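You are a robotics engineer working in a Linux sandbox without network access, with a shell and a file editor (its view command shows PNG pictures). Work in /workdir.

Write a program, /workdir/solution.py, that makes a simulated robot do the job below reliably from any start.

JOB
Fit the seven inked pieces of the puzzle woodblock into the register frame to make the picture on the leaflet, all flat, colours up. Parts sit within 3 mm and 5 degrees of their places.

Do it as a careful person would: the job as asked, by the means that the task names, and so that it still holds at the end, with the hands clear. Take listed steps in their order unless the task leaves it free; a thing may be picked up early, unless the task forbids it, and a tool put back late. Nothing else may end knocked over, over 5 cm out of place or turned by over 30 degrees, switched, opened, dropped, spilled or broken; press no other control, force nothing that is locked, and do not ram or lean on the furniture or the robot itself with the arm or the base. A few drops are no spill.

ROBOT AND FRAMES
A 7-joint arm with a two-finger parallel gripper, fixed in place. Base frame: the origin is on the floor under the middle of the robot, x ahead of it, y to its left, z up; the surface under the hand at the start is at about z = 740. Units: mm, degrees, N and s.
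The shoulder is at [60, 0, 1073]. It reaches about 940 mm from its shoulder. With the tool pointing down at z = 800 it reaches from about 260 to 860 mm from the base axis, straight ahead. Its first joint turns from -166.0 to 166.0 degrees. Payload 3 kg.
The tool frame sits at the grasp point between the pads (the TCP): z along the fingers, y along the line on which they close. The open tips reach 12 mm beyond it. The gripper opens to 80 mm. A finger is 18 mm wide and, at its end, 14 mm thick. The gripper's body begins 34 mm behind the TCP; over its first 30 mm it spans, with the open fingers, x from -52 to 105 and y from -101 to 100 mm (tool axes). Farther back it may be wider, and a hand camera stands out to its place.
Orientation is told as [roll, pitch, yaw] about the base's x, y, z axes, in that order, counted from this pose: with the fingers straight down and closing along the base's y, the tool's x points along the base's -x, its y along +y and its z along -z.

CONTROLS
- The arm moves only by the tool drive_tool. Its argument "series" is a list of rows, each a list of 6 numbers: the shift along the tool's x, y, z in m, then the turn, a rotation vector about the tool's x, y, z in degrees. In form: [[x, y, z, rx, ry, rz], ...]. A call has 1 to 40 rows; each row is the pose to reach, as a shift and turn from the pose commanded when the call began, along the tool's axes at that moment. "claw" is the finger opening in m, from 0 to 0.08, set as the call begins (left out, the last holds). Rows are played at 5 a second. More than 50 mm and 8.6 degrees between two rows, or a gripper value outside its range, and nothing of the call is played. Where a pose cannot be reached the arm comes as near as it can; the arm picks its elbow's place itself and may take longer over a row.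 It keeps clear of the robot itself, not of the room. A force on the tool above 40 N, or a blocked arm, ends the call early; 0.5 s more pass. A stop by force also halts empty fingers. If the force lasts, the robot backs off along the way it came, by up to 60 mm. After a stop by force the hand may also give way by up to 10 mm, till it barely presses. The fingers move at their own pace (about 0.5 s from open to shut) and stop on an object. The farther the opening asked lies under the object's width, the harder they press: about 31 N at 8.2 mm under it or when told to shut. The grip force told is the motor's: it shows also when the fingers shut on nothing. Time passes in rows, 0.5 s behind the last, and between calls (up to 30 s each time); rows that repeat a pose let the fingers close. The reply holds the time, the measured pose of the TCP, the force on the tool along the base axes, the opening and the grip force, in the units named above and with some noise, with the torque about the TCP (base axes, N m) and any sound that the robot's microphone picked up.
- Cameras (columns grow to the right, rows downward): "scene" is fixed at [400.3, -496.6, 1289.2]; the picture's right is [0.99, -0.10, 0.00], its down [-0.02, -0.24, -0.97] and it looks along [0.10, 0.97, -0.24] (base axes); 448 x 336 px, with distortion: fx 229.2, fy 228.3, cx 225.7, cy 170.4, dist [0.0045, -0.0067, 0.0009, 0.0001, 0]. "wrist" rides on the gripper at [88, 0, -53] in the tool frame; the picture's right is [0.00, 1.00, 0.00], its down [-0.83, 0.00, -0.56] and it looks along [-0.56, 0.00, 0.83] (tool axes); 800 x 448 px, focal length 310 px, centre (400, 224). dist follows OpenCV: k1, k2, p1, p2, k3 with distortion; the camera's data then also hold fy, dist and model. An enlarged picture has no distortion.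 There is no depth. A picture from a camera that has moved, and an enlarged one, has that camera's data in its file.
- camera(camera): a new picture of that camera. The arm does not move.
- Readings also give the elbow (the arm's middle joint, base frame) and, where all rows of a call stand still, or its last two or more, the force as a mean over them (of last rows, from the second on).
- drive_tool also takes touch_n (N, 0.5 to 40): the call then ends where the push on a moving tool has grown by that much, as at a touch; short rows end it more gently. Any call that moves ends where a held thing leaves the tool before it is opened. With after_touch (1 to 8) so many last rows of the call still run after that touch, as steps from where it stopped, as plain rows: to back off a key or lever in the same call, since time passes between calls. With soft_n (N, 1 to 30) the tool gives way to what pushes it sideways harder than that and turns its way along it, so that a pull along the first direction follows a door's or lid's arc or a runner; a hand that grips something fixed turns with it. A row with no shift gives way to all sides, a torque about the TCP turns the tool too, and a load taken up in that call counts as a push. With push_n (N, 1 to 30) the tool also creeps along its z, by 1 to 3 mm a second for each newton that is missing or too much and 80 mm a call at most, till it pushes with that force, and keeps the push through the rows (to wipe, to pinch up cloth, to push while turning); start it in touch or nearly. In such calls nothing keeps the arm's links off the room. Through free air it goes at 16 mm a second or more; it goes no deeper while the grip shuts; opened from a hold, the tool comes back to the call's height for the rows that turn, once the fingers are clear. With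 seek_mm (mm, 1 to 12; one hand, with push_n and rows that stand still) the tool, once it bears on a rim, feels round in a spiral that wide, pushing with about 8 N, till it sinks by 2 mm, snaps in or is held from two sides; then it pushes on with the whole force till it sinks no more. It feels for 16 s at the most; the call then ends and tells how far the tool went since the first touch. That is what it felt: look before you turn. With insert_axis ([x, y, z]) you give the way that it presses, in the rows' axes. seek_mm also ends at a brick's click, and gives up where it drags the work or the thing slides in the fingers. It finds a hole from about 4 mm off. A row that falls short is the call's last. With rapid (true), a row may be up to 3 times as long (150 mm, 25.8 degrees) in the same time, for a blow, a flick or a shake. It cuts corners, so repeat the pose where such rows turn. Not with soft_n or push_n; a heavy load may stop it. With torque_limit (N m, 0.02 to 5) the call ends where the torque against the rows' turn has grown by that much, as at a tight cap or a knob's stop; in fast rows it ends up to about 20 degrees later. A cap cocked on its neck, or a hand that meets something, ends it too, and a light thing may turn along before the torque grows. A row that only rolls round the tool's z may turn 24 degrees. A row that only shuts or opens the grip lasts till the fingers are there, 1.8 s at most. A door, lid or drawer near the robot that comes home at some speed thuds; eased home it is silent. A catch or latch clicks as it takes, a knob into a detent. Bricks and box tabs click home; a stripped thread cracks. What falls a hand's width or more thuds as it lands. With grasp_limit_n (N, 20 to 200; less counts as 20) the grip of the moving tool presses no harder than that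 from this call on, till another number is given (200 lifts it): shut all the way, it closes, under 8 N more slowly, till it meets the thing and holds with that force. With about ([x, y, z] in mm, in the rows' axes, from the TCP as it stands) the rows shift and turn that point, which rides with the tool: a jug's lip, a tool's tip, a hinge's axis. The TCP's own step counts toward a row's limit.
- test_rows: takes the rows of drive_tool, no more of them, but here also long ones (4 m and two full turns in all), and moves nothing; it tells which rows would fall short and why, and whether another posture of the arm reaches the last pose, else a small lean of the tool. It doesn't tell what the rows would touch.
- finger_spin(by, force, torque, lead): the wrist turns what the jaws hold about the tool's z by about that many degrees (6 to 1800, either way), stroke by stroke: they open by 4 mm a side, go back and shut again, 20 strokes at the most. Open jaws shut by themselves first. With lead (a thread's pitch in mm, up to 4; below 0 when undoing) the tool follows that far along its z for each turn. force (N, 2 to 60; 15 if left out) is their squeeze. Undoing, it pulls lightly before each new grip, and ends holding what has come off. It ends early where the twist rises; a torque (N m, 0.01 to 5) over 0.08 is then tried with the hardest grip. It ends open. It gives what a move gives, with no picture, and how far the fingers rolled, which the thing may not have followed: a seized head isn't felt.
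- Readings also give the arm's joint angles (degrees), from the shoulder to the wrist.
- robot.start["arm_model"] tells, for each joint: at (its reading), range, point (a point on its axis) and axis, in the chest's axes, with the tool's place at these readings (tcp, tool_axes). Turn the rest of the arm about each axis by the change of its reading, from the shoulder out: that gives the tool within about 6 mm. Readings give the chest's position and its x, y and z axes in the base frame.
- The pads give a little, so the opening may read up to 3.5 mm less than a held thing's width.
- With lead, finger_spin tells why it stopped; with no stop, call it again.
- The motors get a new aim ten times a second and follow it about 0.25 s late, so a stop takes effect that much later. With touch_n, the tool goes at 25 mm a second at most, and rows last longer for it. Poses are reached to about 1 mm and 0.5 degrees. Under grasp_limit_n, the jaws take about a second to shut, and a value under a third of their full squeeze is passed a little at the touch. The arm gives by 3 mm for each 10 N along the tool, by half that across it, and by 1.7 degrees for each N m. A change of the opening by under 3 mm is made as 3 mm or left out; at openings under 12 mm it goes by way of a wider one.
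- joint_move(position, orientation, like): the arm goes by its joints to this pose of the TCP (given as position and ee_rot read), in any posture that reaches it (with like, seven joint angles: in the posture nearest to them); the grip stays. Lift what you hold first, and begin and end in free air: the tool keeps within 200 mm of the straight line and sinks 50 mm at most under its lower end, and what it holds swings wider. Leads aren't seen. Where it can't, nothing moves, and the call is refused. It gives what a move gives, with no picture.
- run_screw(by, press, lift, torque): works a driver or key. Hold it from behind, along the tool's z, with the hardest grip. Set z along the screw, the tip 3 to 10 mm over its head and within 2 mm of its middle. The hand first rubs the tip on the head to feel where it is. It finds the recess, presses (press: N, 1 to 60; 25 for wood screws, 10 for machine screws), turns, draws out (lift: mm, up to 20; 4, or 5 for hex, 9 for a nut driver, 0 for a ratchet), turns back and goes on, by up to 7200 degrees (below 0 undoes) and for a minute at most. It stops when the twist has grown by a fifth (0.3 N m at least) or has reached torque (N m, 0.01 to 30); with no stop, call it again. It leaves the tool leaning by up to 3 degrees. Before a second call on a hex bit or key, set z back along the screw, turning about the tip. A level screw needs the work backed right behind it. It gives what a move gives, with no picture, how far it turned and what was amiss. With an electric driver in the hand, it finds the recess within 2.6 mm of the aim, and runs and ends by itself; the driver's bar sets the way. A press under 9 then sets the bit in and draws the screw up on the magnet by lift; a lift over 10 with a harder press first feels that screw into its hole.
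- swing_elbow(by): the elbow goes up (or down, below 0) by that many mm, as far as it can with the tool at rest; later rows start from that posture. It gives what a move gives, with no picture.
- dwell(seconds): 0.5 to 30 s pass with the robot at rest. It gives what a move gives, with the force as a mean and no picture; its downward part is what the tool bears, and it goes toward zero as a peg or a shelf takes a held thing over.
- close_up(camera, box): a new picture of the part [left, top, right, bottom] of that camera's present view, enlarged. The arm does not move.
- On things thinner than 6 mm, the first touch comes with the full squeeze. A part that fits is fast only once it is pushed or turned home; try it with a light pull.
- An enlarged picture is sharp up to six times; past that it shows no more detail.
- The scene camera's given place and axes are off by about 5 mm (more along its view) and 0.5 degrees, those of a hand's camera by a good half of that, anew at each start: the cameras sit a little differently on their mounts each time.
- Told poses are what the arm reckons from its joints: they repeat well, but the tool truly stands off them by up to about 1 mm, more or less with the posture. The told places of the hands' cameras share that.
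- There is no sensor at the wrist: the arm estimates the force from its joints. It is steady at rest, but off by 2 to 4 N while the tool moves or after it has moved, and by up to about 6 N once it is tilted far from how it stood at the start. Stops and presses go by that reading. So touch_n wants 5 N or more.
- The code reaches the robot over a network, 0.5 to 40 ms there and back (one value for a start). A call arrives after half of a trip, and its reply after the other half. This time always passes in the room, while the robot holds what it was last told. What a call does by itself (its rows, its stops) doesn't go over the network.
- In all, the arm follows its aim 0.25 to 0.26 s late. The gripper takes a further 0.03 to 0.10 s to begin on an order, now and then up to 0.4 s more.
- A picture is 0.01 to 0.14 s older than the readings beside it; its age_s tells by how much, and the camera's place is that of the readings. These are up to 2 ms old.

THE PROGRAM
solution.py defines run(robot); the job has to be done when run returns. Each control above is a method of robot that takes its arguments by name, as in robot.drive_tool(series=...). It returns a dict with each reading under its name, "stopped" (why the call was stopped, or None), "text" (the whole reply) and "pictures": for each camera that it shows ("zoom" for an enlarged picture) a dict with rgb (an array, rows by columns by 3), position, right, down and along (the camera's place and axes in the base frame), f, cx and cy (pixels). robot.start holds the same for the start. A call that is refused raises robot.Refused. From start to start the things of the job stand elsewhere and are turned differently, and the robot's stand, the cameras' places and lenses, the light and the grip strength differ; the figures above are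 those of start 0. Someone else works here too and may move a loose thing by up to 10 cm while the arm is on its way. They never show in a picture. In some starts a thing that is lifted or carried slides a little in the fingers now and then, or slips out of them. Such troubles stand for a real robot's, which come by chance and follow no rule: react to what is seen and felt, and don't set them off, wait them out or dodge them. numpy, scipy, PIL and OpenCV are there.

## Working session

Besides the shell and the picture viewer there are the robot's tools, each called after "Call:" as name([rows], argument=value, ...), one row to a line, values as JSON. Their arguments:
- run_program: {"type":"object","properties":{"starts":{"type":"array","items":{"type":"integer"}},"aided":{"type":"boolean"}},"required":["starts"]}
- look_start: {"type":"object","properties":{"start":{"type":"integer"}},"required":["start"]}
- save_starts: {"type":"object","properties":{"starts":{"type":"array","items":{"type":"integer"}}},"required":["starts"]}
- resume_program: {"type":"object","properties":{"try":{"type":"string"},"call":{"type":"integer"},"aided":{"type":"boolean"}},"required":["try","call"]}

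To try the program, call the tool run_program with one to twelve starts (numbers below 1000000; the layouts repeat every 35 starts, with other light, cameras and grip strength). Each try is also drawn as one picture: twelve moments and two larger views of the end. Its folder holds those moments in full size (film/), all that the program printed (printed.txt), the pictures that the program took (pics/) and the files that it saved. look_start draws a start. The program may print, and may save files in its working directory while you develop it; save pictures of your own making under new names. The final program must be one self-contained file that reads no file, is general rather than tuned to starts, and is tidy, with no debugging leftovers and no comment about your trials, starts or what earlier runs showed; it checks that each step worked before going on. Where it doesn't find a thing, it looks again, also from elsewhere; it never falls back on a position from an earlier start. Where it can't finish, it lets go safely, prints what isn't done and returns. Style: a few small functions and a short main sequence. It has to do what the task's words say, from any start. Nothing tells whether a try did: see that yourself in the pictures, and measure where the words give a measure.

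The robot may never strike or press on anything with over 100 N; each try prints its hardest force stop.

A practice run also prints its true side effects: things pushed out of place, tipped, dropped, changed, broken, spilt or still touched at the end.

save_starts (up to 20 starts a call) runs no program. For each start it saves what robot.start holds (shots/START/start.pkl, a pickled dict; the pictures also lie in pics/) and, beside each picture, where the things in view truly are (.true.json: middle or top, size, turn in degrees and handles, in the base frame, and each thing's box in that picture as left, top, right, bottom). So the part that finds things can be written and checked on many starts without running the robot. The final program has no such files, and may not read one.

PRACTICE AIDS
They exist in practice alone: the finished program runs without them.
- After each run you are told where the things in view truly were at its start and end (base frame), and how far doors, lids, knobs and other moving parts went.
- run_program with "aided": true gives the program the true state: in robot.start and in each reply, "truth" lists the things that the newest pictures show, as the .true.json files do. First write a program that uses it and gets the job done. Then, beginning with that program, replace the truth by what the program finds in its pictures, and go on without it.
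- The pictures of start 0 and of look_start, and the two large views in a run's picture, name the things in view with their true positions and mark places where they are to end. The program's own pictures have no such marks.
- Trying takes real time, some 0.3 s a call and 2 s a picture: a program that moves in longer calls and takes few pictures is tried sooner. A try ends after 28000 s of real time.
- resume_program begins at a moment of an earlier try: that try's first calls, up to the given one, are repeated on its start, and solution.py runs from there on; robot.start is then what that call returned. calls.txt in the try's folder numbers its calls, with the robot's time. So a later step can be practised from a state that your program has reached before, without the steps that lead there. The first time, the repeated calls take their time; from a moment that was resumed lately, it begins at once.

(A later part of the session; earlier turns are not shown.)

```bash
cd /workdir && sed -n 1,520p main.py
```

```text
"""Fit the seven pieces of the puzzle woodblock into the register frame.

Lengths are in mm and angles in degrees. A pose is a 4 x 4 matrix in the base frame.
The frame's axes: x to the picture's right, y away from the FOOT rail, origin on the rails' top.
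A piece's axes are parallel to these when it is in its place; its origin is amid its inked face.
The hand's axes: origin at the TCP, z up the fingers, y along their closing line, camera at -x.
An aim is a pose of the hand as [x, y, z, yaw, pitch, roll].
"""
from contextlib import suppress
from itertools import chain, islice, product

import cv2
import numpy as np
from scipy.ndimage import gaussian_filter
from scipy.optimize import least_squares
from scipy.spatial.transform import Rotation

TABLE, FLOOR, RAIL = 740.0, 749.0, 761.0
THICK = 23.1
LYING, SEATED = TABLE + THICK, FLOOR + THICK     # height of the inked face
TIP = 12.0                                       # fingertips below the TCP
SHOULDER = np.array([60.0, 0.0, 1073.0])
HAND_TO_TOOL = np.diag([-1.0, 1.0, -1.0])
CAMERA = np.array([[0, 0.826, 0.563, -88], [1, 0, 0, 0], [0, 0.563, -0.826, 53], [0, 0, 0, 1]])

HAND_CORNERS = np.array([(x, side * y, z) for side in (-1, 1) for x, y, z in (
    (25, 101, 34), (-25, 101, 34), (32, 101, 100), (-32, 101, 100), (52, 45, 34), (-105, 40, 34),
    (-115, 40, 80), (10, 55, -12), (-10, 55, -12))])
HAND_BOTTOM = np.array([(x, y, z) for half_y, xs in ((100, (-25, 25)), (45, (-105, 52)))
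                        for x in xs for y in np.linspace(-half_y, half_y, 9) for z in (34, 64)])
FINGERTIPS = np.array([(x, y, -TIP) for x in (-9, 9) for y in (-50, 50)])

POCKET, RAILS, PLATE = (83, 61), (104, 82.3), (124, 87.5)    # half sizes
LEAFLET = np.array([(-210, 0), (210, 0), (210, 193), (-210, 193)])     # the footprint of its stand
TICKS = np.array([(-83, -73), (83, -73), (83, 73), (-83, 73)])

# Colours are Lab, in a picture scaled so that the table is mid grey.
GREY, WOOD, BARE, PAPER = (53, 0, 0), (54, 11, 25), (62, 5, 23), (76, 2, 2)

# In the order of the leaflet's steps: the ink; how far the fingertips go below the inked face;
# grips as x, y, closing direction, width; the outline in the frame.
PUZZLE = {
    "hull": (
        (39, 36, 20), 8, "-27.2,-23,90,23.3 -14.7,-23,90,23.3 -40.1,-23,90,23.3",
        "-61.9,-12.6 -57.5,-24.9 -49.9,-34.5 -4.4,-34.7 3.6,-23.7 7.8,-12.9 6.7,-11.3 -60.9,-11.3"),
    "sea": (
        (31, 15, -35), 8, "34.5,-43.6,90,34.1 7.8,-41,90,39.3 -15.5,-48,90,25.3",
        "-82.6,-59.4 -81.5,-60.6 81.5,-60.6 82.6,-59.4 82.6,-26.2 76,-23.9 69.2,-21.8 62,-21.3 55.4,-22.7 "
        "41.9,-26.9 34.4,-27.6 27.6,-26.1 14.3,-21.9 5.9,-21.3 4,-24.7 -3.9,-35.4 -50.3,-35.3 -59.4,-24.1 "
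        "-69.3,-27.1 -75.6,-27.6 -82.6,-26.6"),
    "headland": (
        (40, -18, 13), 5, "42,-11.6,96,28.8 70.4,-9.1,114,36.8",
        "7.2,-20.4 14.3,-20.9 27.9,-25.3 34.6,-26.7 41.7,-26.1 55.3,-21.8 61.9,-20.4 69.4,-20.9 81.3,-24.6 "
        "82.6,-23.6 82.6,15.3 81.2,16.4 64.7,7.4 54.8,4.1 36.3,2.2 28.2,0.6 19,-3.7 9.4,-11.2 6.4,-19.1"),
    "sail": (
        (78, 1, 8), 5, "-19,25,90,71.2 -28.8,-2.4,8,52.2",
        "-53.3,-10.5 -2.7,-10.6 -1.6,-9.3 -11.2,59.8 -12.2,60.6 -19.9,60.6 -32.7,43.9 -39.4,33.8 -44.2,24.8 "
        "-48,15.8 -50.9,6.7 -54.3,-9.2"),
    "sky": (
        (57, 29, 3), 8, "43.1,49.5,90,22.4 4.9,25,90,71.2 61.6,34.2,90,52.8",
        "-0.7,-9.8 0.4,-10.6 8.9,-10.6 18.2,-3.2 28.7,1.8 28.8,3.3 25.6,6.6 22.8,12.4 21.7,19.2 22.7,25.6 "
        "25.8,31.7 30.5,36.4 36.6,39.4 43.1,40.4 49.6,39.4 55.4,36.5 60.3,31.8 63.4,25.7 64.4,19.2 "
        "63.5,12.8 61.9,9.1 63.5,7.8 82.6,18.3 82.6,59.6 81.6,60.6 -9.4,60.6 -10.4,59.4"),
    "sun": (
        (65, 1, 55), 4, "42.8,21.5,97,35.8 43,19.1,9,40.7 43,19.1,-27,40.7 43,19.1,45,40.7",
        "26.6,6.7 31.4,2.2 36.9,3.2 46.2,3.9 55.1,5.1 59.5,6.6 62.7,12.8 63.6,18.8 62.7,25.1 59.5,31.3 "
        "54.9,35.8 49.2,38.6 43.3,39.6 36.9,38.6 31.2,35.7 26.3,30.9 23.6,25.2 22.5,18.7 23.5,12.9"),
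    "cloud": (
        (38, 22, -25), 6, "-61.8,45.3,-30,49.9 -67.6,-1,0,29.9",
        "-82.6,-25.1 -76.3,-26.5 -69.4,-26.1 -60.2,-23.3 -59.5,-22 -63.4,-10.5 -55.4,-10.3 -51.6,7.2 "
        "-48.6,16.4 -45.1,24.7 -38.8,36.4 -22.3,59.4 -23.2,60.6 -81.4,60.6 -82.6,59.1"),
}

LEANS = (0, 15, -15, 25, -25, 35, -35, 42, -42, 46, 50)    # below 0 the camera's side is the lower one
BACK = np.array([[-1, 0, 0, 0], [0, 1, 0, 0], [0, 0, -1, -THICK], [0, 0, 0, 1]])   # a piece's bare face

# How far a fit may stray: x, y, z, yaw, pitch, roll.
LEVEL = np.array([20, 20, 0.3, 20, 0.1, 0.1])
HELD = np.array([10, 2, 5, 8, 10, 0.2])
SET = np.array([1.5, 1.5, 0.2, 1.5, 0.1, 0.1])
FREE = np.array([20, 20, 20, 20, 20, 20])


def log(*things):
    with open("log.txt", "a") as file:
        print(*[np.round(t, 2).tolist() if isinstance(t, (np.ndarray, float)) else t for t in things], file=file)


class Trouble(Exception):
    """The job can't go on."""


# ---------------------------------------------------------------- geometry

def first_item(items):
    return items[0]


def pose_at(x=0.0, y=0.0, z=0.0, yaw=0.0, pitch=0.0, roll=0.0):
    pose = np.eye(4)
    pose[:3, :3] = Rotation.from_euler("ZYX", [yaw, pitch, roll], degrees=True).as_matrix()
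    pose[:3, 3] = x, y, z
    return pose


def numbers_of(pose):
    return np.r_[pose[:3, 3], Rotation.from_matrix(pose[:3, :3]).as_euler("ZYX", degrees=True)]


def apply(pose, points):
    """Points of two or three coordinates, carried by a pose."""
    points = np.asarray(points, float)
    return points @ pose[:3, :points.shape[-1]].T + pose[:3, 3]


def wrap(angle):
    return (angle + 180) % 360 - 180


def bearing(point):
    return np.degrees(np.arctan2(point[1] - SHOULDER[1], point[0] - SHOULDER[0]))


def heading(angle):
    return np.array([np.cos(np.radians(angle)), np.sin(np.radians(angle))])


def aim_of(pose):
    """The aim for a pose of the hand, its yaw counted within the wrist's travel."""
    aim = numbers_of(pose)
    middle = bearing(aim) + 45
    aim[3] = middle + wrap(aim[3] - middle)
    return aim


def raised(aim, by):
    return aim + [0, 0, by, 0, 0, 0]


def arc(start, end):
    """Aims from one to another, on a curve round the robot."""
    count = 2 + int(abs(bearing(end) - bearing(start)) / 25)
    aims = np.linspace(start, end, count)
    polar = [(np.linalg.norm(aim[:2] - SHOULDER[:2]), bearing(aim)) for aim in (start, end)]
    aims[:, :2] = [SHOULDER[:2] + radius * heading(angle) for radius, angle in np.linspace(*polar, count)]
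    return aims


def tilt(pose):
    return np.degrees(np.arccos(min(pose[2, 2], 1.0)))


def righted(pose):
    """A pose turned by the least angle that makes its xy plane level or upright."""
    yaw, lean, spin = Rotation.from_matrix(pose[:3, :3] @ pose_at(roll=1e-3)[:3, :3]).as_euler("ZXZ", degrees=True)
    return pose_at(*pose[:3, 3], yaw, roll=90 * round(lean / 90)) @ pose_at(yaw=spin)


def rectangle(half_x, half_y):
    return np.array([(-1, -1), (1, -1), (1, 1), (-1, 1)]) * [half_x, half_y]


def grid(centre, half, cell):
    steps = np.arange(-round(half / cell), round(half / cell) + 1) * cell
    return np.stack(np.meshgrid(steps + centre[0], steps + centre[1]), -1).astype(float)


def along_edges(polygon, spacing):
    """Points round an anticlockwise polygon, and the outward normals there."""
    points, normals = [], []
    for start, edge in zip(polygon, np.roll(polygon, -1, 0) - polygon):
        length = np.linalg.norm(edge)
        count = int(np.ceil(length / spacing))
        points += [start + edge * (i + 0.5) / count for i in range(count)]
        normals += [edge[::-1] * [1, -1] / length] * count
    return np.array(points), np.array(normals)


def distance(points, polygon):
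    """How far points lie outside a polygon, seen from above; negative inside."""
    polygon = polygon[:, :2]
    edges = np.roll(polygon, -1, 0) - polygon
    offsets = points[..., None, :2] - polygon
    share = np.clip((offsets * edges).sum(-1) / (edges ** 2).sum(-1), 0, 1)
    nearest = np.linalg.norm(offsets - share[..., None] * edges, axis=-1).min(-1)
    level = (offsets[..., 1] < 0) != (offsets[..., 1] < edges[:, 1])
    left = (edges[:, 0] * offsets[..., 1] - edges[:, 1] * offsets[..., 0]) * edges[:, 1] > 0
    return np.where((level & left).sum(-1) % 2, -nearest, nearest)


def hull(points):
    return cv2.convexHull(np.float32(points[:, :2]))[:, 0].astype(float)


def finger_points(opening, heights=(-TIP,)):
    """Points round both fingers, in the hand's axes."""
    ring = along_edges(rectangle(9, 7.5), 4)[0]
    return np.array([(x, side * (opening / 2 + 7.5 + y), z) for side in (-1, 1) for x, y in ring for z in heights])


class Face:
    """A face of a piece: its colour, its outline about its middle, and its pose in the piece's axes."""

    def __init__(self, colour, outline, offset):
        self.colour, self.outline, self.offset = colour, outline, offset
        inner = grid((0, 0), 90, 2).reshape(-1, 2)
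        self.inner = inner[distance(inner, outline) < -3]
        self.edge, self.normals = along_edges(outline, 1.0)
        self.nearest = np.linalg.norm(self.edge[:, None] - self.inner, axis=-1).argsort(1)


class Piece:
    """The shape of a piece about its own middle, and where it was last seen."""

    def __init__(self, name):
        self.name = name
        ink, self.bite, grips, outline = PUZZLE[name]
        outline, self.grips = (np.array([item.split(",") for item in text.split()], float)
                               for text in (outline, grips))
        inner = grid((0, 0), 85, 2).reshape(-1, 2)
        self.home = inner[distance(inner, outline) < 0].mean(0)
        self.outline = outline - self.home
        self.grips[:, :2] -= self.home
        self.front = Face(ink, self.outline, np.eye(4))
        self.back = Face(BARE, self.outline[::-1] * [-1, 1], BACK)
        self.edge = self.front.edge
        self.corners = np.array([(x, y, z) for x, y in self.outline for z in (0, -THICK)])
        self.sides = np.array([(x, y, z) for x, y in self.edge[::2] for z in np.linspace(0, -THICK, 4)])
        self.skin = self.sample_skin()
        self.pose = None
        self.seen = False
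        self.failed_holds = []
        self.setbacks = 0

    def sample_skin(self):
        """Points spread evenly over the whole piece in random order, each with its normal."""
        inner = grid((0, 0), 90, 1).reshape(-1, 2)
        faces = [[(x, y, z), (0, 0, up)] for x, y in inner[distance(inner, self.outline) < 0]
                 for z, up in ((0, 1), (-THICK, -1))]
        sides = [[(*point, -depth), (*normal, 0)] for point, normal in zip(self.edge, self.front.normals)
                 for depth in np.arange(0.5, THICK)]
        return np.random.default_rng(0).permutation(faces + sides)

    def failures(self, hold):
        return sum(weight for failed, weight in self.failed_holds if np.allclose(failed, hold, atol=0.1))

    def rim(self):
        return apply(self.pose, self.outline)

    def top(self):
        return apply(self.pose, self.corners)[:, 2].max()

    def footprint(self):
        return self.rim() if abs(self.pose[2, 2]) > 0.995 else hull(apply(self.pose, self.corners))

    def lowest(self, pose):
        return apply(pose, self.corners)[:, 2].min()

    def sights(self, views, pose):
        """Which face shows in which picture, as (view, face)."""
        return [(view, face) for view in views for face in (self.front, self.back) if view.faces(pose @ face.offset)]

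    def grounded(self, pose):
        """The pose with its middle over the origin and its lowest corner on the table."""
        return pose_at(*-apply(pose, (0, 0, -THICK / 2))[:2], TABLE - self.lowest(pose)) @ pose

    def pinches(self, first):
        """Every fair way to take the piece across its outline, as cost, x, y, closing direction, width.

        The piece must be about as wide amid the pads as at their ends, or it would be squeezed out.
        """
        found = [(10, *grip) for grip in self.grips]
        for direction in first + np.arange(0, 180, 10):
            along, across = self.edge @ heading(direction), self.edge @ heading(direction + 90)
            for middle in np.linspace(across.min() + 5, across.max() - 5, int(np.ptp(across) / 5)):
                wide, narrow = (along[abs(across - middle) < half] for half in (10, 2))
                slant = np.ptp(wide) - np.ptp(narrow)
                if np.ptp(wide) < 72 and slant < 4.3:
                    x, y, _ = apply(pose_at(yaw=direction), ((wide.max() + wide.min()) / 2, middle))
                    found.append((abs(middle) / 2 + 5 * slant ** 2, x, y, direction, np.ptp(wide)))
        return found

    def fits_in_hand(self, hold, width):
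        """Whether the pads get at the piece, while the open fingers and the palm are clear of it."""
        x, y, z = apply(np.linalg.inv(hold), self.sides).T
        at_pads = (abs(x) < 9) & (z > 3 - TIP)
        at_fingers = (abs(x) < 11) & (z > -TIP - 1) & (abs(abs(y) - opening_for(width) / 2 - 8) < 10)
        return z.max() < 30 and not at_fingers.any() and at_pads.any() and np.ptp(y[at_pads]) > width - 5

    def holds(self, pose, slope=0.25, roll=0, back=0):
        """Holds of the piece at a pose, as (cost, hold, width); the surest first.

        slope limits that of the closing line; roll sets the hand askew to the piece's sides; back draws it back.
        """
        up = pose[2, :3]
        depth = -2 if up[2] > -0.5 else 2 - THICK
        level = np.degrees(np.arctan2(up[0], -up[1])) if abs(up[2]) < 0.99 else 0
        grips = [(cost, pose_at(x, y, depth, direction + flip), width)
                 for cost, x, y, direction, width in self.pinches(level) for flip in (-90, 90)]
        top = (self.outline @ up[:2]).max()
        grips += [(20 - under, pose_at(*up[:2] * (top - under), -THICK / 2, roll=side), THICK)
                  for under in (9, 2) for side in (-90, 90)]
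        ways = [(cost + abs(lean) / 2 + 200 * (up @ grip[:3, 1]) ** 2, lean, grip, width)
                for lean, (cost, grip, width) in product(LEANS, grips) if abs(up @ grip[:3, 1]) < slope]
        offset = pose_at(z=-7, roll=roll) @ pose_at(z=7 + back)
        for cost, lean, grip, width in sorted(ways, key=first_item):
            x, _, z = up @ grip[:3, :3]
            hold = grip @ pose_at(pitch=np.degrees(np.arctan2(x, z)) + lean) @ offset
            if self.fits_in_hand(hold, width):
                yield cost, hold, width

    def stands(self, pose):
        """Whether the piece stays up on the side that is lowest at a pose."""
        level = np.cross(pose[2, :3], (0, 0, 1))[:2]
        heights = self.edge @ pose[2, :2]
        base = self.edge[heights < heights.min() + 1.5] @ level
        return base.min() < -9 and base.max() > 9

    def turns(self, pose):
        """Ways to give the piece a quarter turn toward ink up, as (hold, width, pose to let go at); best first."""
        found, holds = [], self.holds(pose) if pose[2, 2] < 0.3 else ()
        for (cost, hold, width), angle in product(holds, (90, -90, 75, -75, 60, -60)):
            after = self.grounded(pose @ hold @ pose_at(pitch=angle) @ np.linalg.inv(hold))
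            if after[2, 2] > 0.8 or pose[2, 2] < -0.3 and abs(after[2, 2]) < 0.3 and self.stands(after):
                drop = max(sunk(after @ hold), 0)
                if tilt(after @ hold) < 53 and drop < 10 and sunk(pose @ hold) < 0.5:
                    cost = cost / 8 + drop + (after[2, 3] - TABLE) / 10 + (90 - abs(angle)) / 3
                    found.append((cost, hold, width, pose_at(z=drop) @ after))
        return [turn[1:] for turn in sorted(found, key=first_item)]


def sunk(hand):
    """By how much a hand is too near the table, with its body or its fingertips."""
    body, fingers = (apply(hand, points)[:, 2].min() for points in (HAND_BOTTOM, FINGERTIPS))
    return TABLE + max(6.5 - body, 1.5 - fingers)


def opening_for(width):
    return min(width + 10, 80)


# ---------------------------------------------------------------- seeing

class View:
    """A picture of the wrist camera, with what the fingers hide blanked out."""

    def __init__(self, picture, hand, opening, mount):
        self.told = np.eye(4)
        self.told[:3] = np.column_stack([picture[k] for k in ("right", "down", "along", "position")])
        self.told[:3, :3] = Rotation.from_matrix(self.told[:3, :3]).as_matrix()
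        self.eye = self.told[:3, 3]
        self.focal = picture["f"]
        self.centre = np.array([picture["cx"], picture["cy"]]) - 0.5
        self.mount = mount
        self.hand = hand
        self.rgb = np.array(picture["rgb"], np.float32)
        for side in (-1, 1):
            for sections in (((-13, 10, 16), (9, 11, 19)), ((9, 11, 19), (36, 13, 30))):
                self.hide(apply(hand, [(x, side * (opening / 2 + y), z) for z, half, thick in sections
                                       for x in (-half, half) for y in (-0.5, thick)]))

    def project(self, points):
        seen = apply(np.linalg.inv(self.told @ self.mount), points)
        return self.centre + self.focal * seen[..., :2] / np.maximum(seen[..., 2:], 1)

    def faces(self, pose):
        """Whether the xy plane of a pose is turned well toward the camera."""
        line = self.eye - pose[:3, 3]
        return line @ pose[:3, 2] > 0.3 * np.linalg.norm(line)

    def hide(self, corners):
        outline = np.int32(np.round(hull(self.project(corners))))
        self.rgb[cv2.fillConvexPoly(np.zeros(self.rgb.shape[:2], np.uint8), outline, 1) > 0] = np.nan

    def on_table(self, points):
        """The spots of the table that points are in front of."""
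        rays = points - self.eye
        return self.eye[:2] + rays[..., :2] * (TABLE - self.eye[2]) / rays[..., 2:]

    def colours(self, pose, cells):
        """The colours of a grid of points in the xy plane of a pose."""
        return sample(self.rgb, self.project(apply(pose, cells)))

    def mottled(self, cells):
        """Which spots of the table show a pattern, as the pieces' sawn sides do; straight edges don't count."""
        brightness = np.log(np.nan_to_num(self.rgb).sum(-1) + 60)
        down, right = (gaussian_filter(brightness, 0.9, order) for order in ((1, 0), (0, 1)))
        xx, yy, xy = (gaussian_filter(slopes, 2) for slopes in (right ** 2, down ** 2, right * down))
        pattern = xx + yy - 1.1 * np.hypot(xx - yy, 2 * xy)
        return sample(pattern, self.project(apply(pose_at(z=TABLE), cells))) > 4 * np.median(pattern[pattern > 0])


def sample(picture, pixels):
    pixels = np.clip(pixels, -9, 9999).astype(np.float32)
    return cv2.remap(picture, pixels, None, cv2.INTER_LINEAR, borderValue=(np.nan,) * 3)


def top_views(views, cells, height):
    """The pictures laid out on a level plane, in Lab with the table as mid grey."""
    layers = []
    for view in views:
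        rgb = view.colours(pose_at(z=height), cells)
        greys = rgb[np.ptp(rgb, axis=-1) < 0.27 * rgb.max(-1)]
        rgb *= 0.5 / np.percentile(greys, 45, axis=0) if len(greys) > 200 else np.nan
        lab = cv2.cvtColor(np.clip(np.nan_to_num(rgb), 0, 1), cv2.COLOR_RGB2Lab)
        layers.append(np.where(np.isnan(rgb), np.nan, lab))
    return np.array(layers)


def likeness(layers, colour):
    """From 0 to 1, how much each cell has this colour in the pictures that show it."""
    hue_span = 7 + 0.25 * np.hypot(*colour[1:])
    alike = 1 / (1 + (((layers - colour) / [15, hue_span, hue_span]) ** 2).sum(-1) ** 2)
    return np.nansum(alike, 0) / np.maximum(np.isfinite(alike).sum(0), 1)


def match(scores, cells, inside, around, yaws):
    """Where and at what yaw the scores are highest in one polygon against its surroundings.

    around is the margin that counts as surroundings, or a polygon. Gives contrast, x, y, yaw.
    """
    cell = cells[0, 1, 0] - cells[0, 0, 0]
    patch = grid((0, 0), np.linalg.norm(inside, axis=1).max() + 16, cell)
    depth = -distance(patch, inside)
    within = np.clip(0.5 + depth / cell, 0, 1)
    ring = (1 - within) * (depth > -around if np.isscalar(around) else distance(patch, around) < 0)
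    kernel = (within / within.sum() - ring / ring.sum()).astype(np.float32)
    found = []
    for yaw in yaws:
        turn = cv2.getRotationMatrix2D((len(patch) // 2,) * 2, -float(yaw), 1)
        contrast = cv2.filter2D(scores.astype(np.float32), -1, cv2.warpAffine(kernel, turn, kernel.shape),
                                borderType=cv2.BORDER_CONSTANT)
        best = np.unravel_index(contrast.argmax(), contrast.shape)
        found.append((contrast[best], *cells[best], yaw))
    return max(found)


def trace_edge(view, face, pose, reach):
    """Look across a face's expected edge for the end of its colour.

    Gives the pixels where it ends, the directions looked in, and which points were in sight and found.
    """
    pixels = view.project(apply(pose, face.edge))
    tangents = view.project(apply(pose, face.edge + face.normals[:, ::-1] * [-1, 1])) - pixels
    scale = np.linalg.norm(tangents, axis=1)
    across = tangents[:, ::-1] * [-1, 1] / scale[:, None]
    count = int(2 * reach * np.median(scale)) + 6
    steps = np.arange(-count, count + 1) / 2
    lines = sample(view.rgb, pixels[:, None] + across[:, None] * steps[:, None])
    inks = view.colours(pose, face.inner[None])[0][face.nearest[:, :int(20 + 25 * reach)]]
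    in_sight = np.isfinite(lines[:, count - 6:count + 7]).all((1, 2)) & np.isfinite(inks).any((1, 2))
    change = np.zeros_like(lines)
    change[in_sight] = lines[in_sight] - np.nanmedian(inks[in_sight], 1, keepdims=True)
    unlike = np.linalg.norm(change - 0.5 * change.mean(-1, keepdims=True), axis=-1)
    beyond = np.fmin.accumulate(unlike[:, ::-1], 1)[:, ::-1]
    contrast = np.nan_to_num((beyond[:, 6:] - unlike[:, :-6]) / (beyond[:, 6:] + unlike[:, :-6] + 25))
    rough = steps[contrast.argmax(1) + 3]
    middles = (steps[1:] + steps[:-1]) / 2
    for _ in range(2):
        rise = np.fmax(np.diff(unlike), 1e-3) ** 2 * (abs(middles - rough[:, None]) < 2)
        rough = (rise * middles).sum(1) / rise.sum(1)
    return pixels + across * rough[:, None], across, in_sight, in_sight & (contrast.max(1) > 0.2)


def fit(views, piece, guess, slack, reaches=(5, 2, 0.7, 0.3), axes=None):
    """The pose near a guess at which a piece's outline lies on the edge of its colour, and the share that does.

    slack tells how far the piece may stray along and about the base's axes, or axes given in its own.
    """
    def moved(shift):
        return guess @ axes @ pose_at(*shift) @ np.linalg.inv(axes)

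    def misses(shift):
        pose = moved(shift)
        expected = np.array([view.project(apply(pose @ face.offset, face.edge)) for view, face in sights])
        return (((expected - pixels) * across).sum(-1) / noise)[found]

    def costs(shift):
        miss = misses(shift)
        return np.r_[np.sign(miss) * np.sqrt(np.log1p(miss ** 2) * 40 / len(miss)), shift / slack]

    sights = piece.sights(views, guess)
    if not sights:
        return guess, 0.0
    if axes is None:
        axes = np.linalg.inv(guess) @ pose_at(*guess[:3, 3])
    shift = np.zeros(6)
    per_mm = np.array([[view.focal / np.linalg.norm(guess[:3, 3] - view.eye)] for view, _ in sights])
    for reach in reaches:
        traces = [trace_edge(view, face, moved(shift) @ face.offset, reach) for view, face in sights]
        pixels, across, in_sight, found = map(np.array, zip(*traces))
        if found.mean() < 0.2:
            return guess, 0.0
        noise = np.maximum(0.4, per_mm * max(0.1, reach / 4))
        shift = least_squares(costs, shift, max_nfev=25).x
    share = (abs(misses(shift)) < np.maximum(2.5, 0.6 * per_mm / noise * found)[found]).sum() / in_sight.sum()
    log("   fit", piece.name, len(sights), "sight", in_sight.mean(), "share", share, "rms", float(np.median(abs(misses(shift)))), "shift", shift)
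    return moved(shift), share


def fit_resting(views, piece, guess):
    """Like fit, for a piece at rest: squarely on the table or on the pocket's floor, if it may be."""
    pose, share = fit(views, piece, guess, FREE)
    square = righted(pose)
    lift = min(TABLE - piece.lowest(square), FLOOR - piece.lowest(square), key=abs)
    doubt = 4 if len(views) == 1 else 2
    if share > 0.5 and tilt(np.linalg.inv(square) @ pose) < doubt and abs(lift) < doubt:
        resting = fit(views, piece, pose_at(z=lift) @ square, LEVEL, (2, 0.7, 0.3))
        if resting[1] > share - 0.2:
            return resting
    return pose, share


def search(views, face, cells, height):
    """Rough poses of a piece whose face lies level somewhere on a grid: the likeliest, if any."""
    scores = likeness(top_views(views, cells, height), face.colour)
    contrast, x, y, yaw = match(scores, cells, face.outline, 7, range(0, 360, 6))
    log("   search", face.colour, height, float(contrast), x, y, yaw)
    return [pose_at(x, y, height, yaw) @ face.offset] if contrast > 0.25 else []
```

```bash
cd /workdir && sed -n 520,1000p main.py
```

```text
def evidence(view, piece, cells, bare, smooth):
    """From -1 to 1, how much each cell of a picture speaks for a piece's sides, its inked face and its back.

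    Hues are compared, which shade doesn't change. The masks tell where no wood belongs, and where smooth wood.
    """
    layer = top_views([view], cells, TABLE)[0]
    colours = np.array([piece.front.colour, BARE, GREY, *(ink for ink, *_ in PUZZLE.values())])
    seen, known = (lab[..., 1:] / (lab[..., :1] + 16) for lab in (layer, colours))
    kinds = np.linalg.norm(seen[..., None, :] - known, axis=-1).argmin(-1)
    ink, wood = kinds == 0, kinds == 1
    marks = np.full(layer.shape, -1.0)
    marks[ink] = -0.5, 1, -0.5
    marks[wood] = 0.2, -0.2, 0.2
    marks[wood & smooth] = -0.5, -0.5, 0.3
    marks[wood & smooth & view.mottled(cells)] = 1, -0.2, 0.3
    marks[wood & bare] = 1, -0.2, 1
    return gaussian_filter(marks * np.isfinite(layer), (0.8, 0.8, 0))


def search_body(views, layers, piece, cells):
    """The pose, any way up, at which a piece best agrees with the evidence of several pictures, and how well."""
    def scores(turns, places, count):
        points, normals = np.einsum("nij,pkj->knpi", turns.as_matrix(), piece.skin[:count])
        parts, total, area = np.int8(piece.skin[:count, 1, 2]), 0, 0
        points = points + places[:, None]
        for view, layer in zip(views, layers):
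            rays = points - view.eye
            weights = np.maximum(-(rays * normals).sum(-1), 0) / np.linalg.norm(rays, axis=-1) ** 3
            index = np.clip(np.round((view.on_table(points) - cells[0, 0]) / cell).astype(int), 0, len(cells) - 1)
            total += (weights * layer[index[..., 1], index[..., 0], parts]).sum(1)
            area += weights.sum(1)
        return total - 0.3 * area, total / area

    def ground(turns):
        return TABLE - (turns.as_matrix()[:, 2] @ piece.corners.T).min(1)

    random = np.random.default_rng(0)
    cell = cells[0, 1, 0] - cells[0, 0, 0]
    votes = gaussian_filter(np.maximum(np.max(layers, -1) - 0.3, 0).mean(0) ** 2, 8 / cell).ravel() ** 2 + 1e-9
    turns = Rotation.from_euler("ZXZ", random.uniform(0, 1, (6000, 3)) * [360, 180, 360], degrees=True)
    places = np.c_[random.choice(cells.reshape(-1, 2), 6000, p=votes / votes.sum()), ground(turns)]
    turns = Rotation.concatenate([turns, Rotation.from_matrix(piece.pose[:3, :3])])
    places = np.vstack([places, piece.pose[:3, 3]])
    marks = scores(turns, places, 150)[0]
    for spread in np.geomspace(10, 0.3, 36):
        kept = np.argsort(-marks)[:int(3 + spread ** 2)].repeat(10)
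        steps = random.normal(0, spread, (len(kept), 6)) * (np.arange(len(kept)) % 10 > 0)[:, None]
        turns = Rotation.from_rotvec(1.2 * steps[:, 3:], degrees=True) * turns[kept]
        places = places[kept] + steps[:, :3] / 2
        places[:, 2] = np.clip(places[:, 2], ground(turns), ground(turns) + 35)
        marks, shares = scores(turns, places, int(100 + 700 / spread))
        marks[marks < marks.reshape(-1, 10).max(1).repeat(10)] = -np.inf
    best = marks.argmax()
    log("   body", piece.name, float(shares[best]), places[best])
    return pose_at(*places[best], *turns[best].as_euler("ZYX", degrees=True)), shares[best]


def find_ticks(view, frame, reach):
    """The register ticks on the rails, as (number, pixel) for each that shows."""
    cell, ticks = 0.15, []
    patch = grid((0, 0), 9, cell)[:, 47:-47]
    line = np.exp(-(patch[..., 0] / 0.35) ** 2) * np.clip((7.3 - abs(patch[..., 1])) / 0.6, 0, 1)
    for number, tick in enumerate(TICKS):
        cells = grid(tick, 9 + reach, cell)
        red = view.colours(frame, cells)[..., 0]
        if np.isnan(red).mean() > 0.5:
            continue
        red = np.nan_to_num(red, nan=np.nanmedian(red))
        darkness = cv2.morphologyEx(red, cv2.MORPH_BLACKHAT, np.ones((1, 15)))
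        scores = cv2.matchTemplate(darkness, line.astype(np.float32), cv2.TM_CCOEFF_NORMED)
        row, column = np.unravel_index(scores.argmax(), scores.shape)
        if scores.max() > 0.65:
            middle = cells[row + line.shape[0] // 2, column + line.shape[1] // 2]
            ticks.append((number, view.project(apply(frame, middle))))
    return ticks


def calibrate(sightings, frame):
    """The frame's pose and the camera's error on its mount, from (view, ticks) pairs."""
    def costs(unknown):
        misses = []
        for view, ticks in sightings:
            view.mount = pose_at(*unknown[4:])
            per_mm = view.focal / np.linalg.norm(frame[:3, 3] - view.eye)
            misses += [(view.project(apply(frame @ pose_at(*unknown[:4]), TICKS[number])) - pixel) / per_mm
                       for number, pixel in ticks]
        return np.r_[np.ravel(misses) / 0.2, unknown / [20, 20, 0.4, 10, 3, 3, 3, 0.3, 0.3, 0.3]]

    result = least_squares(costs, np.zeros(10), loss="soft_l1", f_scale=2)
    log("calibrate", result.x, "rms", float(np.std(result.fun[:-10]) * 0.2), float(abs(result.fun[:-10]).max() * 0.2))
    return frame @ pose_at(*result.x[:4]), pose_at(*result.x[4:])


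def lettering(view, frame):
    """How much dark print there is where the word FOOT belongs."""
    red = view.colours(frame, grid((0, -73.5), 20, 0.4)[33:-33])[..., 0]
    return np.mean(red < 0.65 * np.nanmedian(red))


def find_leaflet(views, frame):
    """The pose of the leaflet's lower front edge, its y axis pointing behind it, or None."""
    cells = grid((0, 260), 380, 2.5)
    layers = top_views(views, apply(frame, cells)[..., :2], TABLE + 2)
    scores = (likeness(layers, PAPER) - likeness(layers, GREY)) * (cells[..., 1] > PLATE[1])
    contrast, x, y, yaw = match(scores, cells, rectangle(210, 5) + [0, 5], rectangle(224, 11) - [0, 1],
                                np.arange(-45, 45, 1.5))
    log("leaflet", float(contrast), x, y, yaw)
    return frame @ pose_at(x, y, TABLE - frame[2, 3], yaw) if contrast > 0.45 else None


# ---------------------------------------------------------------- moving

def wrist_of(aim):
    """Where the arm's last two links meet."""
    up = pose_at(*aim)[:3, 2]
    outward = np.r_[heading(bearing(aim[:3] + 207 * up)), 0]
    outward -= up * (outward @ up)
    return aim[:3] + 207 * up - 88 * outward / np.linalg.norm(outward)


def span(aim):
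    return np.linalg.norm(wrist_of(aim) - SHOULDER)


def twist(aim):
    """How far the last joint is off the middle of its travel; a lean to the side turns it too."""
    turn = aim[3] - bearing(aim)
    return turn - 45 - 60 * np.sin(np.radians(turn)) * np.sin(np.radians(aim[4]))


def in_reach(aim, nearest=190):
    """Whether the arm gets there; its last few mm are kept for a hand that has to lean as well."""
    return nearest < span(aim) < 706 + max(np.hypot(*aim[4:]), 8) / 4 and abs(twist(aim)) < 165


def clearance(aim, leaflet, load=()):
    """The room between the leaflet's stand and the hand, its load and the forearm."""
    hand, wrist = pose_at(*aim), wrist_of(aim)
    length = np.linalg.norm(wrist - SHOULDER)
    line = (wrist - SHOULDER) / length
    up = np.array([0, 0, 1]) - line * line[2]
    along = (327 ** 2 - 393 ** 2 + length ** 2) / (2 * length)
    elbow = SHOULDER + line * along + up / np.linalg.norm(up) * np.sqrt(max(327 ** 2 - along ** 2, 0))
    corners = apply(hand, [*HAND_CORNERS, *load])
    links = np.vstack([apply(hand, [(0, 0, 140), (0, 0, 207)]), np.linspace(wrist, elbow, 9)])
    x, y, z = apply(np.linalg.inv(leaflet), np.vstack([corners, links])).T
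    room = np.max([abs(x) - 210, 0.45 * z - 0.89 * y, y - 193, z - 265], 0)
    return min(room[:len(corners)].min(), room[len(corners):].min() - 65)


class Arm:
    """Moves the hand to aims and takes pictures with the wrist camera."""

    def __init__(self, robot):
        self.robot = robot
        self.reply = robot.start
        self.aim = aim_of(self.pose())
        self.mount = np.eye(4)

    def pose(self):
        return pose_at(*self.reply["position"], *self.reply["ee_rot"][::-1])

    def error(self):
        """How far the hand stands off its aim."""
        error = numbers_of(self.pose()) - self.aim
        return np.r_[error[:3], wrap(error[3:])]

    def rows(self, aims):
        origin = np.linalg.inv(pose_at(*self.aim))
        return [(np.r_[HAND_TO_TOOL @ step[:3, 3] / 1000,
                       HAND_TO_TOOL @ Rotation.from_matrix(step[:3, :3]).as_rotvec(degrees=True)]).tolist()
                for step in (origin @ pose_at(*aim) for aim in aims)]

    def can_pass(self, *goals):
        """Whether the joints can take the hand through some goals."""
        aims = [aim for a, b in zip((self.aim, *goals), goals) for aim in np.linspace(a, b, 1 + 40 // len(goals))[1:]]
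        try:
            reply = self.robot.test_rows(series=self.rows(aims))
            log("   test", reply["text"])
            return "would fall short" not in reply
        except self.robot.Refused:
            return False

    def play(self, aims, **options):
        """Run one row for each aim; False if the arm was stopped or fell short."""
        self.reply = self.robot.drive_tool(series=self.rows(aims), **options)
        self.aim = np.array(aims[-1], float)
        error = self.error()
        arrived = not self.reply["stopped"] and abs(error[:3]).max() < 6 and abs(error[3:]).max() < 3
        if not arrived:
            log("  NOT ARRIVED", self.aim, error, self.reply["stopped"], self.reply["ft_force"], "J", self.reply["joint angles"])
        if not arrived or abs(error[:3]).max() > 1.8:
            self.aim = aim_of(self.pose())
        return arrived

    def move(self, *goals, step=40.0, **options):
        """Go straight from goal to goal, by so many mm a row; False if that didn't work."""
        aims = [self.aim]
        for goal in goals:
            way = goal - aims[-1]
            count = max(np.linalg.norm(way[:3]) / step, abs(way[3:]).sum() / 8)
            aims += list(np.linspace(aims[-1], goal, int(count) + 2)[1:])
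        aims = aims[1:] + aims[-1:]
        return all(self.play(aims[i:i + 40], **options) for i in range(0, len(aims), 40))

    def raise_elbow(self):
        """Bring the elbow back over the hand if it has wandered to a side."""
        if abs((self.reply["elbow"] - SHOULDER)[:2] @ heading(bearing(self.aim) + 90)) > 70:
            log("  ELBOW", self.reply["elbow"], self.aim)
            with suppress(self.robot.Refused):
                self.reply = self.robot.swing_elbow(by=400)

    def unwind(self):
        """If the joints have wound themselves up, go high over the table and take up the usual posture."""
        joints = self.reply["joint angles"]
        if abs(joints[2]) < 50 and abs(joints[4]) < 90:
            return
        goal = station(bearing(self.aim))
        self.move(np.r_[self.aim[:2], goal[2], self.aim[3:]], step=20)
        log("  UNWIND", joints, self.aim)
        with suppress(self.robot.Refused):
            self.reply = self.robot.joint_move(position=goal[:3].tolist(), orientation=goal[:2:-1].tolist(),
                                               like=[float(goal[3]), 0, 0, 110, 0, 70, 0])
        self.aim = aim_of(self.pose())
        log("  unwound", self.reply["joint angles"], self.aim)

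    def settle(self, goal, within):
        """Get as near to a goal as asked; a dying wobble frees the joints from their friction."""
        wobble = np.array([1.5, 1.5, 1.0, 1.0, 0.6, 0.6])
        if not self.move(goal, step=5, touch_n=10):
            return False
        for attempt in range(12):
            error = self.error()
            if np.hypot(*error[:2]) + 0.6 * abs(error[3:]).max() < within * (1 + attempt / 8) and abs(error[2]) < 0.6:
                log("   settled", attempt, error)
                return True
            self.aim += 0.6 * error
            self.play([goal + wobble * size for size in (1, -0.8, 0.6, -0.45, 0.3, -0.2, 0.1, 0, 0)])
        log("   unsettled", self.error())
        return abs(self.error()).max() < 2.5

    def grip(self, opening):
        self.play([self.aim], claw=float(np.clip(opening, 0, 80)) / 1000)
        return self.reply["grip_width"]

    def look(self, points=None):
        """A picture; with points, enlarged to the part that shows them."""
        if points is None:
            picture = self.robot.camera(camera="wrist")["pictures"]["wrist"]
        else:
            seen = apply(np.linalg.inv(self.pose() @ CAMERA @ self.mount), points)
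            pixels = np.clip((400, 224) + 310.5 * seen[:, :2] / np.maximum(seen[:, 2:], 1), 0, (800, 448))
            half = np.array([25, 14]) * np.clip(np.ceil(max((np.ptp(pixels, axis=0) + 36) / (50, 28))), 3, 16)
            middle = np.clip(np.round((pixels.min(0) + pixels.max(0)) / 2), half, (800, 448) - half)
            box = np.r_[middle - half, middle + half].astype(int).tolist()
            picture = self.robot.close_up(camera="wrist", box=box)["pictures"]["zoom"]
        return View(picture, self.pose(), self.reply["grip_width"], self.mount)


def station(angle, radius=430, height=1130):
    """An aim high over everything, looking out along a bearing."""
    return np.array([*SHOULDER[:2] + radius * heading(angle), height, angle, 8, 0])


def aim_looking_at(point, yaw, above):
    """The upright aim that has a point in the middle of the picture, from so far above it."""
    back = (above + 53) * 0.682 - 88
    return aim_of(pose_at(*point[:2] - back * heading(yaw), point[2] + above, yaw))


# ---------------------------------------------------------------- the job

class Job:
    def __init__(self, robot):
        self.arm = Arm(robot)
        self.pieces = [Piece(name) for name in PUZZLE]
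        self.frame = self.leaflet = self.area = None

    # ---- getting about

    def safe(self, aim):
        return in_reach(aim) and clearance(aim, self.leaflet) > 10 and wrist_of(aim)[2] > TABLE + 90

    def others(self, piece):
        return [other for other in self.pieces if other is not piece and other.pose is not None]

    def skyline(self, but=None):
        """The height of the highest piece."""
        return max([SEATED] + [other.top() for other in self.others(but)])

    def route(self, start, goal, load, over):
        """Aims that take the hand and its load to a goal, over a height and round the leaflet, or None."""
        lowest = min(apply(pose_at(0, 0, 0, *aim[3:]), [(0, 0, -30), *HAND_BOTTOM, *load])[:, 2].min()
                     for aim in np.linspace(start, goal, 12))
        margin = min(8, clearance(start, self.leaflet, load) - 1)
        for up, back, inward in product((5, 60, 130, 200, 300), (0, 40, 80, 130), (0, 60, 140)):
            above = [raised(aim, max(over - lowest + up - aim[2], 0)) for aim in (start, goal)]
            aside = [aim - np.r_[back * self.leaflet[:2, 1] + inward * heading(bearing(aim)) * (span(aim) > 600),
                                 0, 0, 0, 0] for aim in above]
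            way = [above[0], *arc(*aside), above[1], goal]
            steps = [aim for a, b in zip(way, way[1:]) for aim in np.linspace(a, b, 16)]
            if (back == 0 or all(map(in_reach, aside))) and all(
                    span(aim) < max(708, span(start), span(goal)) + 1 and clearance(aim, self.leaflet, load) > margin
                    for aim in steps):
                return way
        log("  no way to", goal)
        return None

    def travel(self, goal, piece=None, hold=None):
        """Go to a goal, slowly if with a piece in the hand; False if that didn't work."""
        self.arm.raise_elbow()
        load = () if piece is None else apply(np.linalg.inv(hold), piece.corners)
        way = self.route(self.arm.aim, goal, load, self.skyline(but=piece))
        arrived = way is not None and self.arm.move(*way[:-2], step=40 if piece is None else 20)
        arrived = arrived and self.arm.move(*way[-2:], step=10)
        if way and not arrived and piece is None:
            self.arm.unwind()
        self.arm.raise_elbow()
        return arrived

    def sweep_to(self, goal):
        """Swing to a station, above the height of the leaflet."""
        start = self.arm.aim
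        above = np.r_[start[:2], max(start[2], goal[2] - 40), start[3:]]
        if not self.arm.move(above, *arc(station(bearing(start), height=goal[2]), goal)[1:]):
            self.arm.unwind()

    # ---- finding things

    def survey(self, radius=430, height=1130):
        """Pictures of the whole table."""
        angles = sorted((-70, -42, -14, 14, 42, 70), reverse=bearing(self.arm.aim) > 0)
        views = []
        for angle in angles:
            self.sweep_to(station(angle, radius, height))
            views.append(self.arm.look())
        return views

    def find_frame(self, views):
        """The frame's pose, proved by its ticks and turned by its lettering, or None."""
        cells = grid((450, 0), 900, 4)
        layers = top_views(views, cells, RAIL - 5)
        scores = likeness(layers, WOOD) - likeness(layers, GREY)
        for _ in range(3):
            contrast, x, y, yaw = match(scores, cells, rectangle(*PLATE) * 1.02, 16, range(0, 180, 3))
            log("frame", float(contrast), x, y, yaw)
            frame = pose_at(x, y, RAIL, yaw)
            self.sweep_to(station(bearing((x, y))))
            view = self.arm.look(apply(frame, rectangle(*PLATE)))
            ticks = find_ticks(view, frame, 14)
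            if len(ticks) >= 3:
                frame = calibrate([(view, ticks)], frame)[0]
                log("lettering", lettering(view, frame), lettering(view, frame @ pose_at(yaw=180)))
                return max(frame, frame @ pose_at(yaw=180), key=lambda pose: lettering(view, pose))
            scores[np.linalg.norm(cells - (x, y), axis=-1) < 60] = 0
        return None

    def measure_frame(self):
        """Look at the frame from all round: this fixes both the frame and the camera's mount."""
        sightings = []
        for turn in (0, -80, 90, 170):
            aim = aim_looking_at(self.frame[:3, 3], bearing(self.frame[:3, 3]) + turn, 125)
            if self.safe(aim) and in_reach(aim, 230) and self.travel(aim):
                view = self.arm.look(apply(self.frame, TICKS * 1.15))
                sightings.append((view, find_ticks(view, self.frame, 9)))
        if sum(len(ticks) >= 3 for _, ticks in sightings) < 2:
            raise Trouble("the frame can't be measured")
        self.frame = calibrate(sightings, self.frame)[0]
        self.frame, self.arm.mount = calibrate([(view, find_ticks(view, self.frame, 3)) for view, _ in sightings], self.frame)

    def spot_pieces(self, views, pieces):
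        """Rough poses from a survey; the leaflet's own pictures of the pieces don't count."""
        for view in views:
            view.mount = self.arm.mount
            view.hide(apply(self.leaflet, [(x, y, z) for x in (-212, 212) for y, z in ((0, 0), (135, 265))]))
        for piece in pieces:
            piece.pose = next(iter(search(views, piece.front, grid(self.frame[:2, 3], 690, 3), LYING)), None)

    def prepare(self):
        for radius, height in ((430, 1130), (340, 1200), (540, 1100)):
            views = self.survey(radius, height)
            self.frame = self.find_frame(views)
            self.leaflet = None if self.frame is None else find_leaflet(views, self.frame)
            if self.leaflet is not None:
                break
        else:
            raise Trouble("the frame and its leaflet weren't found")
        self.measure_frame()
        self.spot_pieces(views, self.pieces)
        known = [piece.rim() for piece in self.pieces if piece.pose is not None]
        self.area = hull(np.vstack([apply(self.frame, rectangle(*PLATE)), *known]))
        log("FRAME", numbers_of(self.frame), "LEAFLET", numbers_of(self.leaflet))

    def recognise(self, views, piece, cells):
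        """Find a piece on a grid; True if it shows. Unless it lies flat on the table, that takes two pictures."""
        heights = (LYING, SEATED, SEATED + 12, SEATED + THICK) if len(views) > 1 else (LYING,)
        level = (search(views, face, cells, height) for face, height in product((piece.front, piece.back), heights))
        best = 0.72
        piece.seen = False
        for guess in chain([piece.pose], chain.from_iterable(level)):
            pose, share = fit_resting(views, piece, guess)
            height = piece.lowest(pose) - TABLE
            lying = abs(pose[2, 2]) > 0.9999 and abs(height) < 2
            if share > best and height > -4 and (lying or len(piece.sights(views, pose)) > 1):
                best, piece.pose, piece.seen = share, pose, True
            if best > 0.88:
                break
        return piece.seen

    def backdrop(self, view, piece, cells):
        """Which cells of a picture would show no wood, and which smooth wood, if a piece weren't there."""
        plate = np.vstack([apply(self.frame @ pose_at(z=z - RAIL), rectangle(*PLATE)) for z in (TABLE, FLOOR + 6)])
        smooth = distance(cells, hull(view.on_table(plate))) < 3
        bare = ~smooth & (distance(cells, self.area) < 100)
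        for other in self.others(piece):
            clear = distance(cells, hull(view.on_table(apply(other.pose, other.corners)))) > 3
            bare, smooth = bare & clear, smooth & clear
        for other in self.others(piece):
            bare |= view.faces(other.pose) & (distance(cells, view.on_table(other.rim())) < -2)
        return bare, smooth

    def recognise_tumbled(self, views, piece, cells):
        """Find a piece that leans or stands on a side; True if it shows."""
        layers = [evidence(view, piece, cells, *self.backdrop(view, piece, cells)) for view in views]
        rough, cover = search_body(views, layers, piece, cells)
        pose, share = fit_resting(views, piece, rough)
        sharp = share > 0.72 and len(piece.sights(views, pose)) > 1
        piece.seen = sharp or cover > 0.5
        if piece.seen:
            piece.pose = pose if sharp else rough
        return piece.seen

    def views_of(self, spot, points=None):
        """Pictures of a spot from one side after another; with points, enlarged to show them."""
        for above, turn in product((125, 200, 280), (0, 110, 180, -70, 55)):
            aim = aim_looking_at(spot, bearing(spot) + turn, above)
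            if self.safe(aim) and in_reach(aim, 245) and self.travel(aim):
                self.arm.grip(80)
                yield self.arm.look(points)

    def inspect_pocket(self):
        """Measure the pieces in the pocket, from two sides to tell their height."""
        spot = self.frame[:3, 3]
        views = list(islice(self.views_of(spot, apply(self.frame, rectangle(*RAILS))), 2))
        for piece in filter(self.in_pocket, self.pieces if views else ()):
            self.recognise(views, piece, grid(spot, 130, 1.6))

    def inspect(self, piece):
        """Look where a piece was, from all round if need be, and note the others there; True if it shows."""
        if self.in_pocket(piece):
            self.inspect_pocket()
            if piece.seen:
                return True
        spot = np.r_[piece.pose[:2, 3], max(piece.top(), LYING)]
        cells, pictures = grid(spot, 160, 1.6), self.views_of(spot)
        views = list(islice(pictures, 1))
        if not views:
            return False
        for other in self.others(piece):
            if not self.in_pocket(other):
                self.recognise(views, other, cells)
        if self.recognise(views, piece, cells):
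            return True
        views += islice(pictures, 4)
        return self.recognise(views, piece, cells) or self.recognise_tumbled(views, piece, cells)

    def locate(self, piece):
        """Find a piece where it was, or else anywhere on the table."""
        last = piece.pose
        if last is not None and self.inspect(piece):
            return True
        for radius, height in ((430, 1130), (540, 1100)):
            self.spot_pieces(self.survey(radius, height), [piece])
            if piece.pose is not None and self.inspect(piece):
                return True
        piece.pose = last
        return False

    # ---- places in the frame
```

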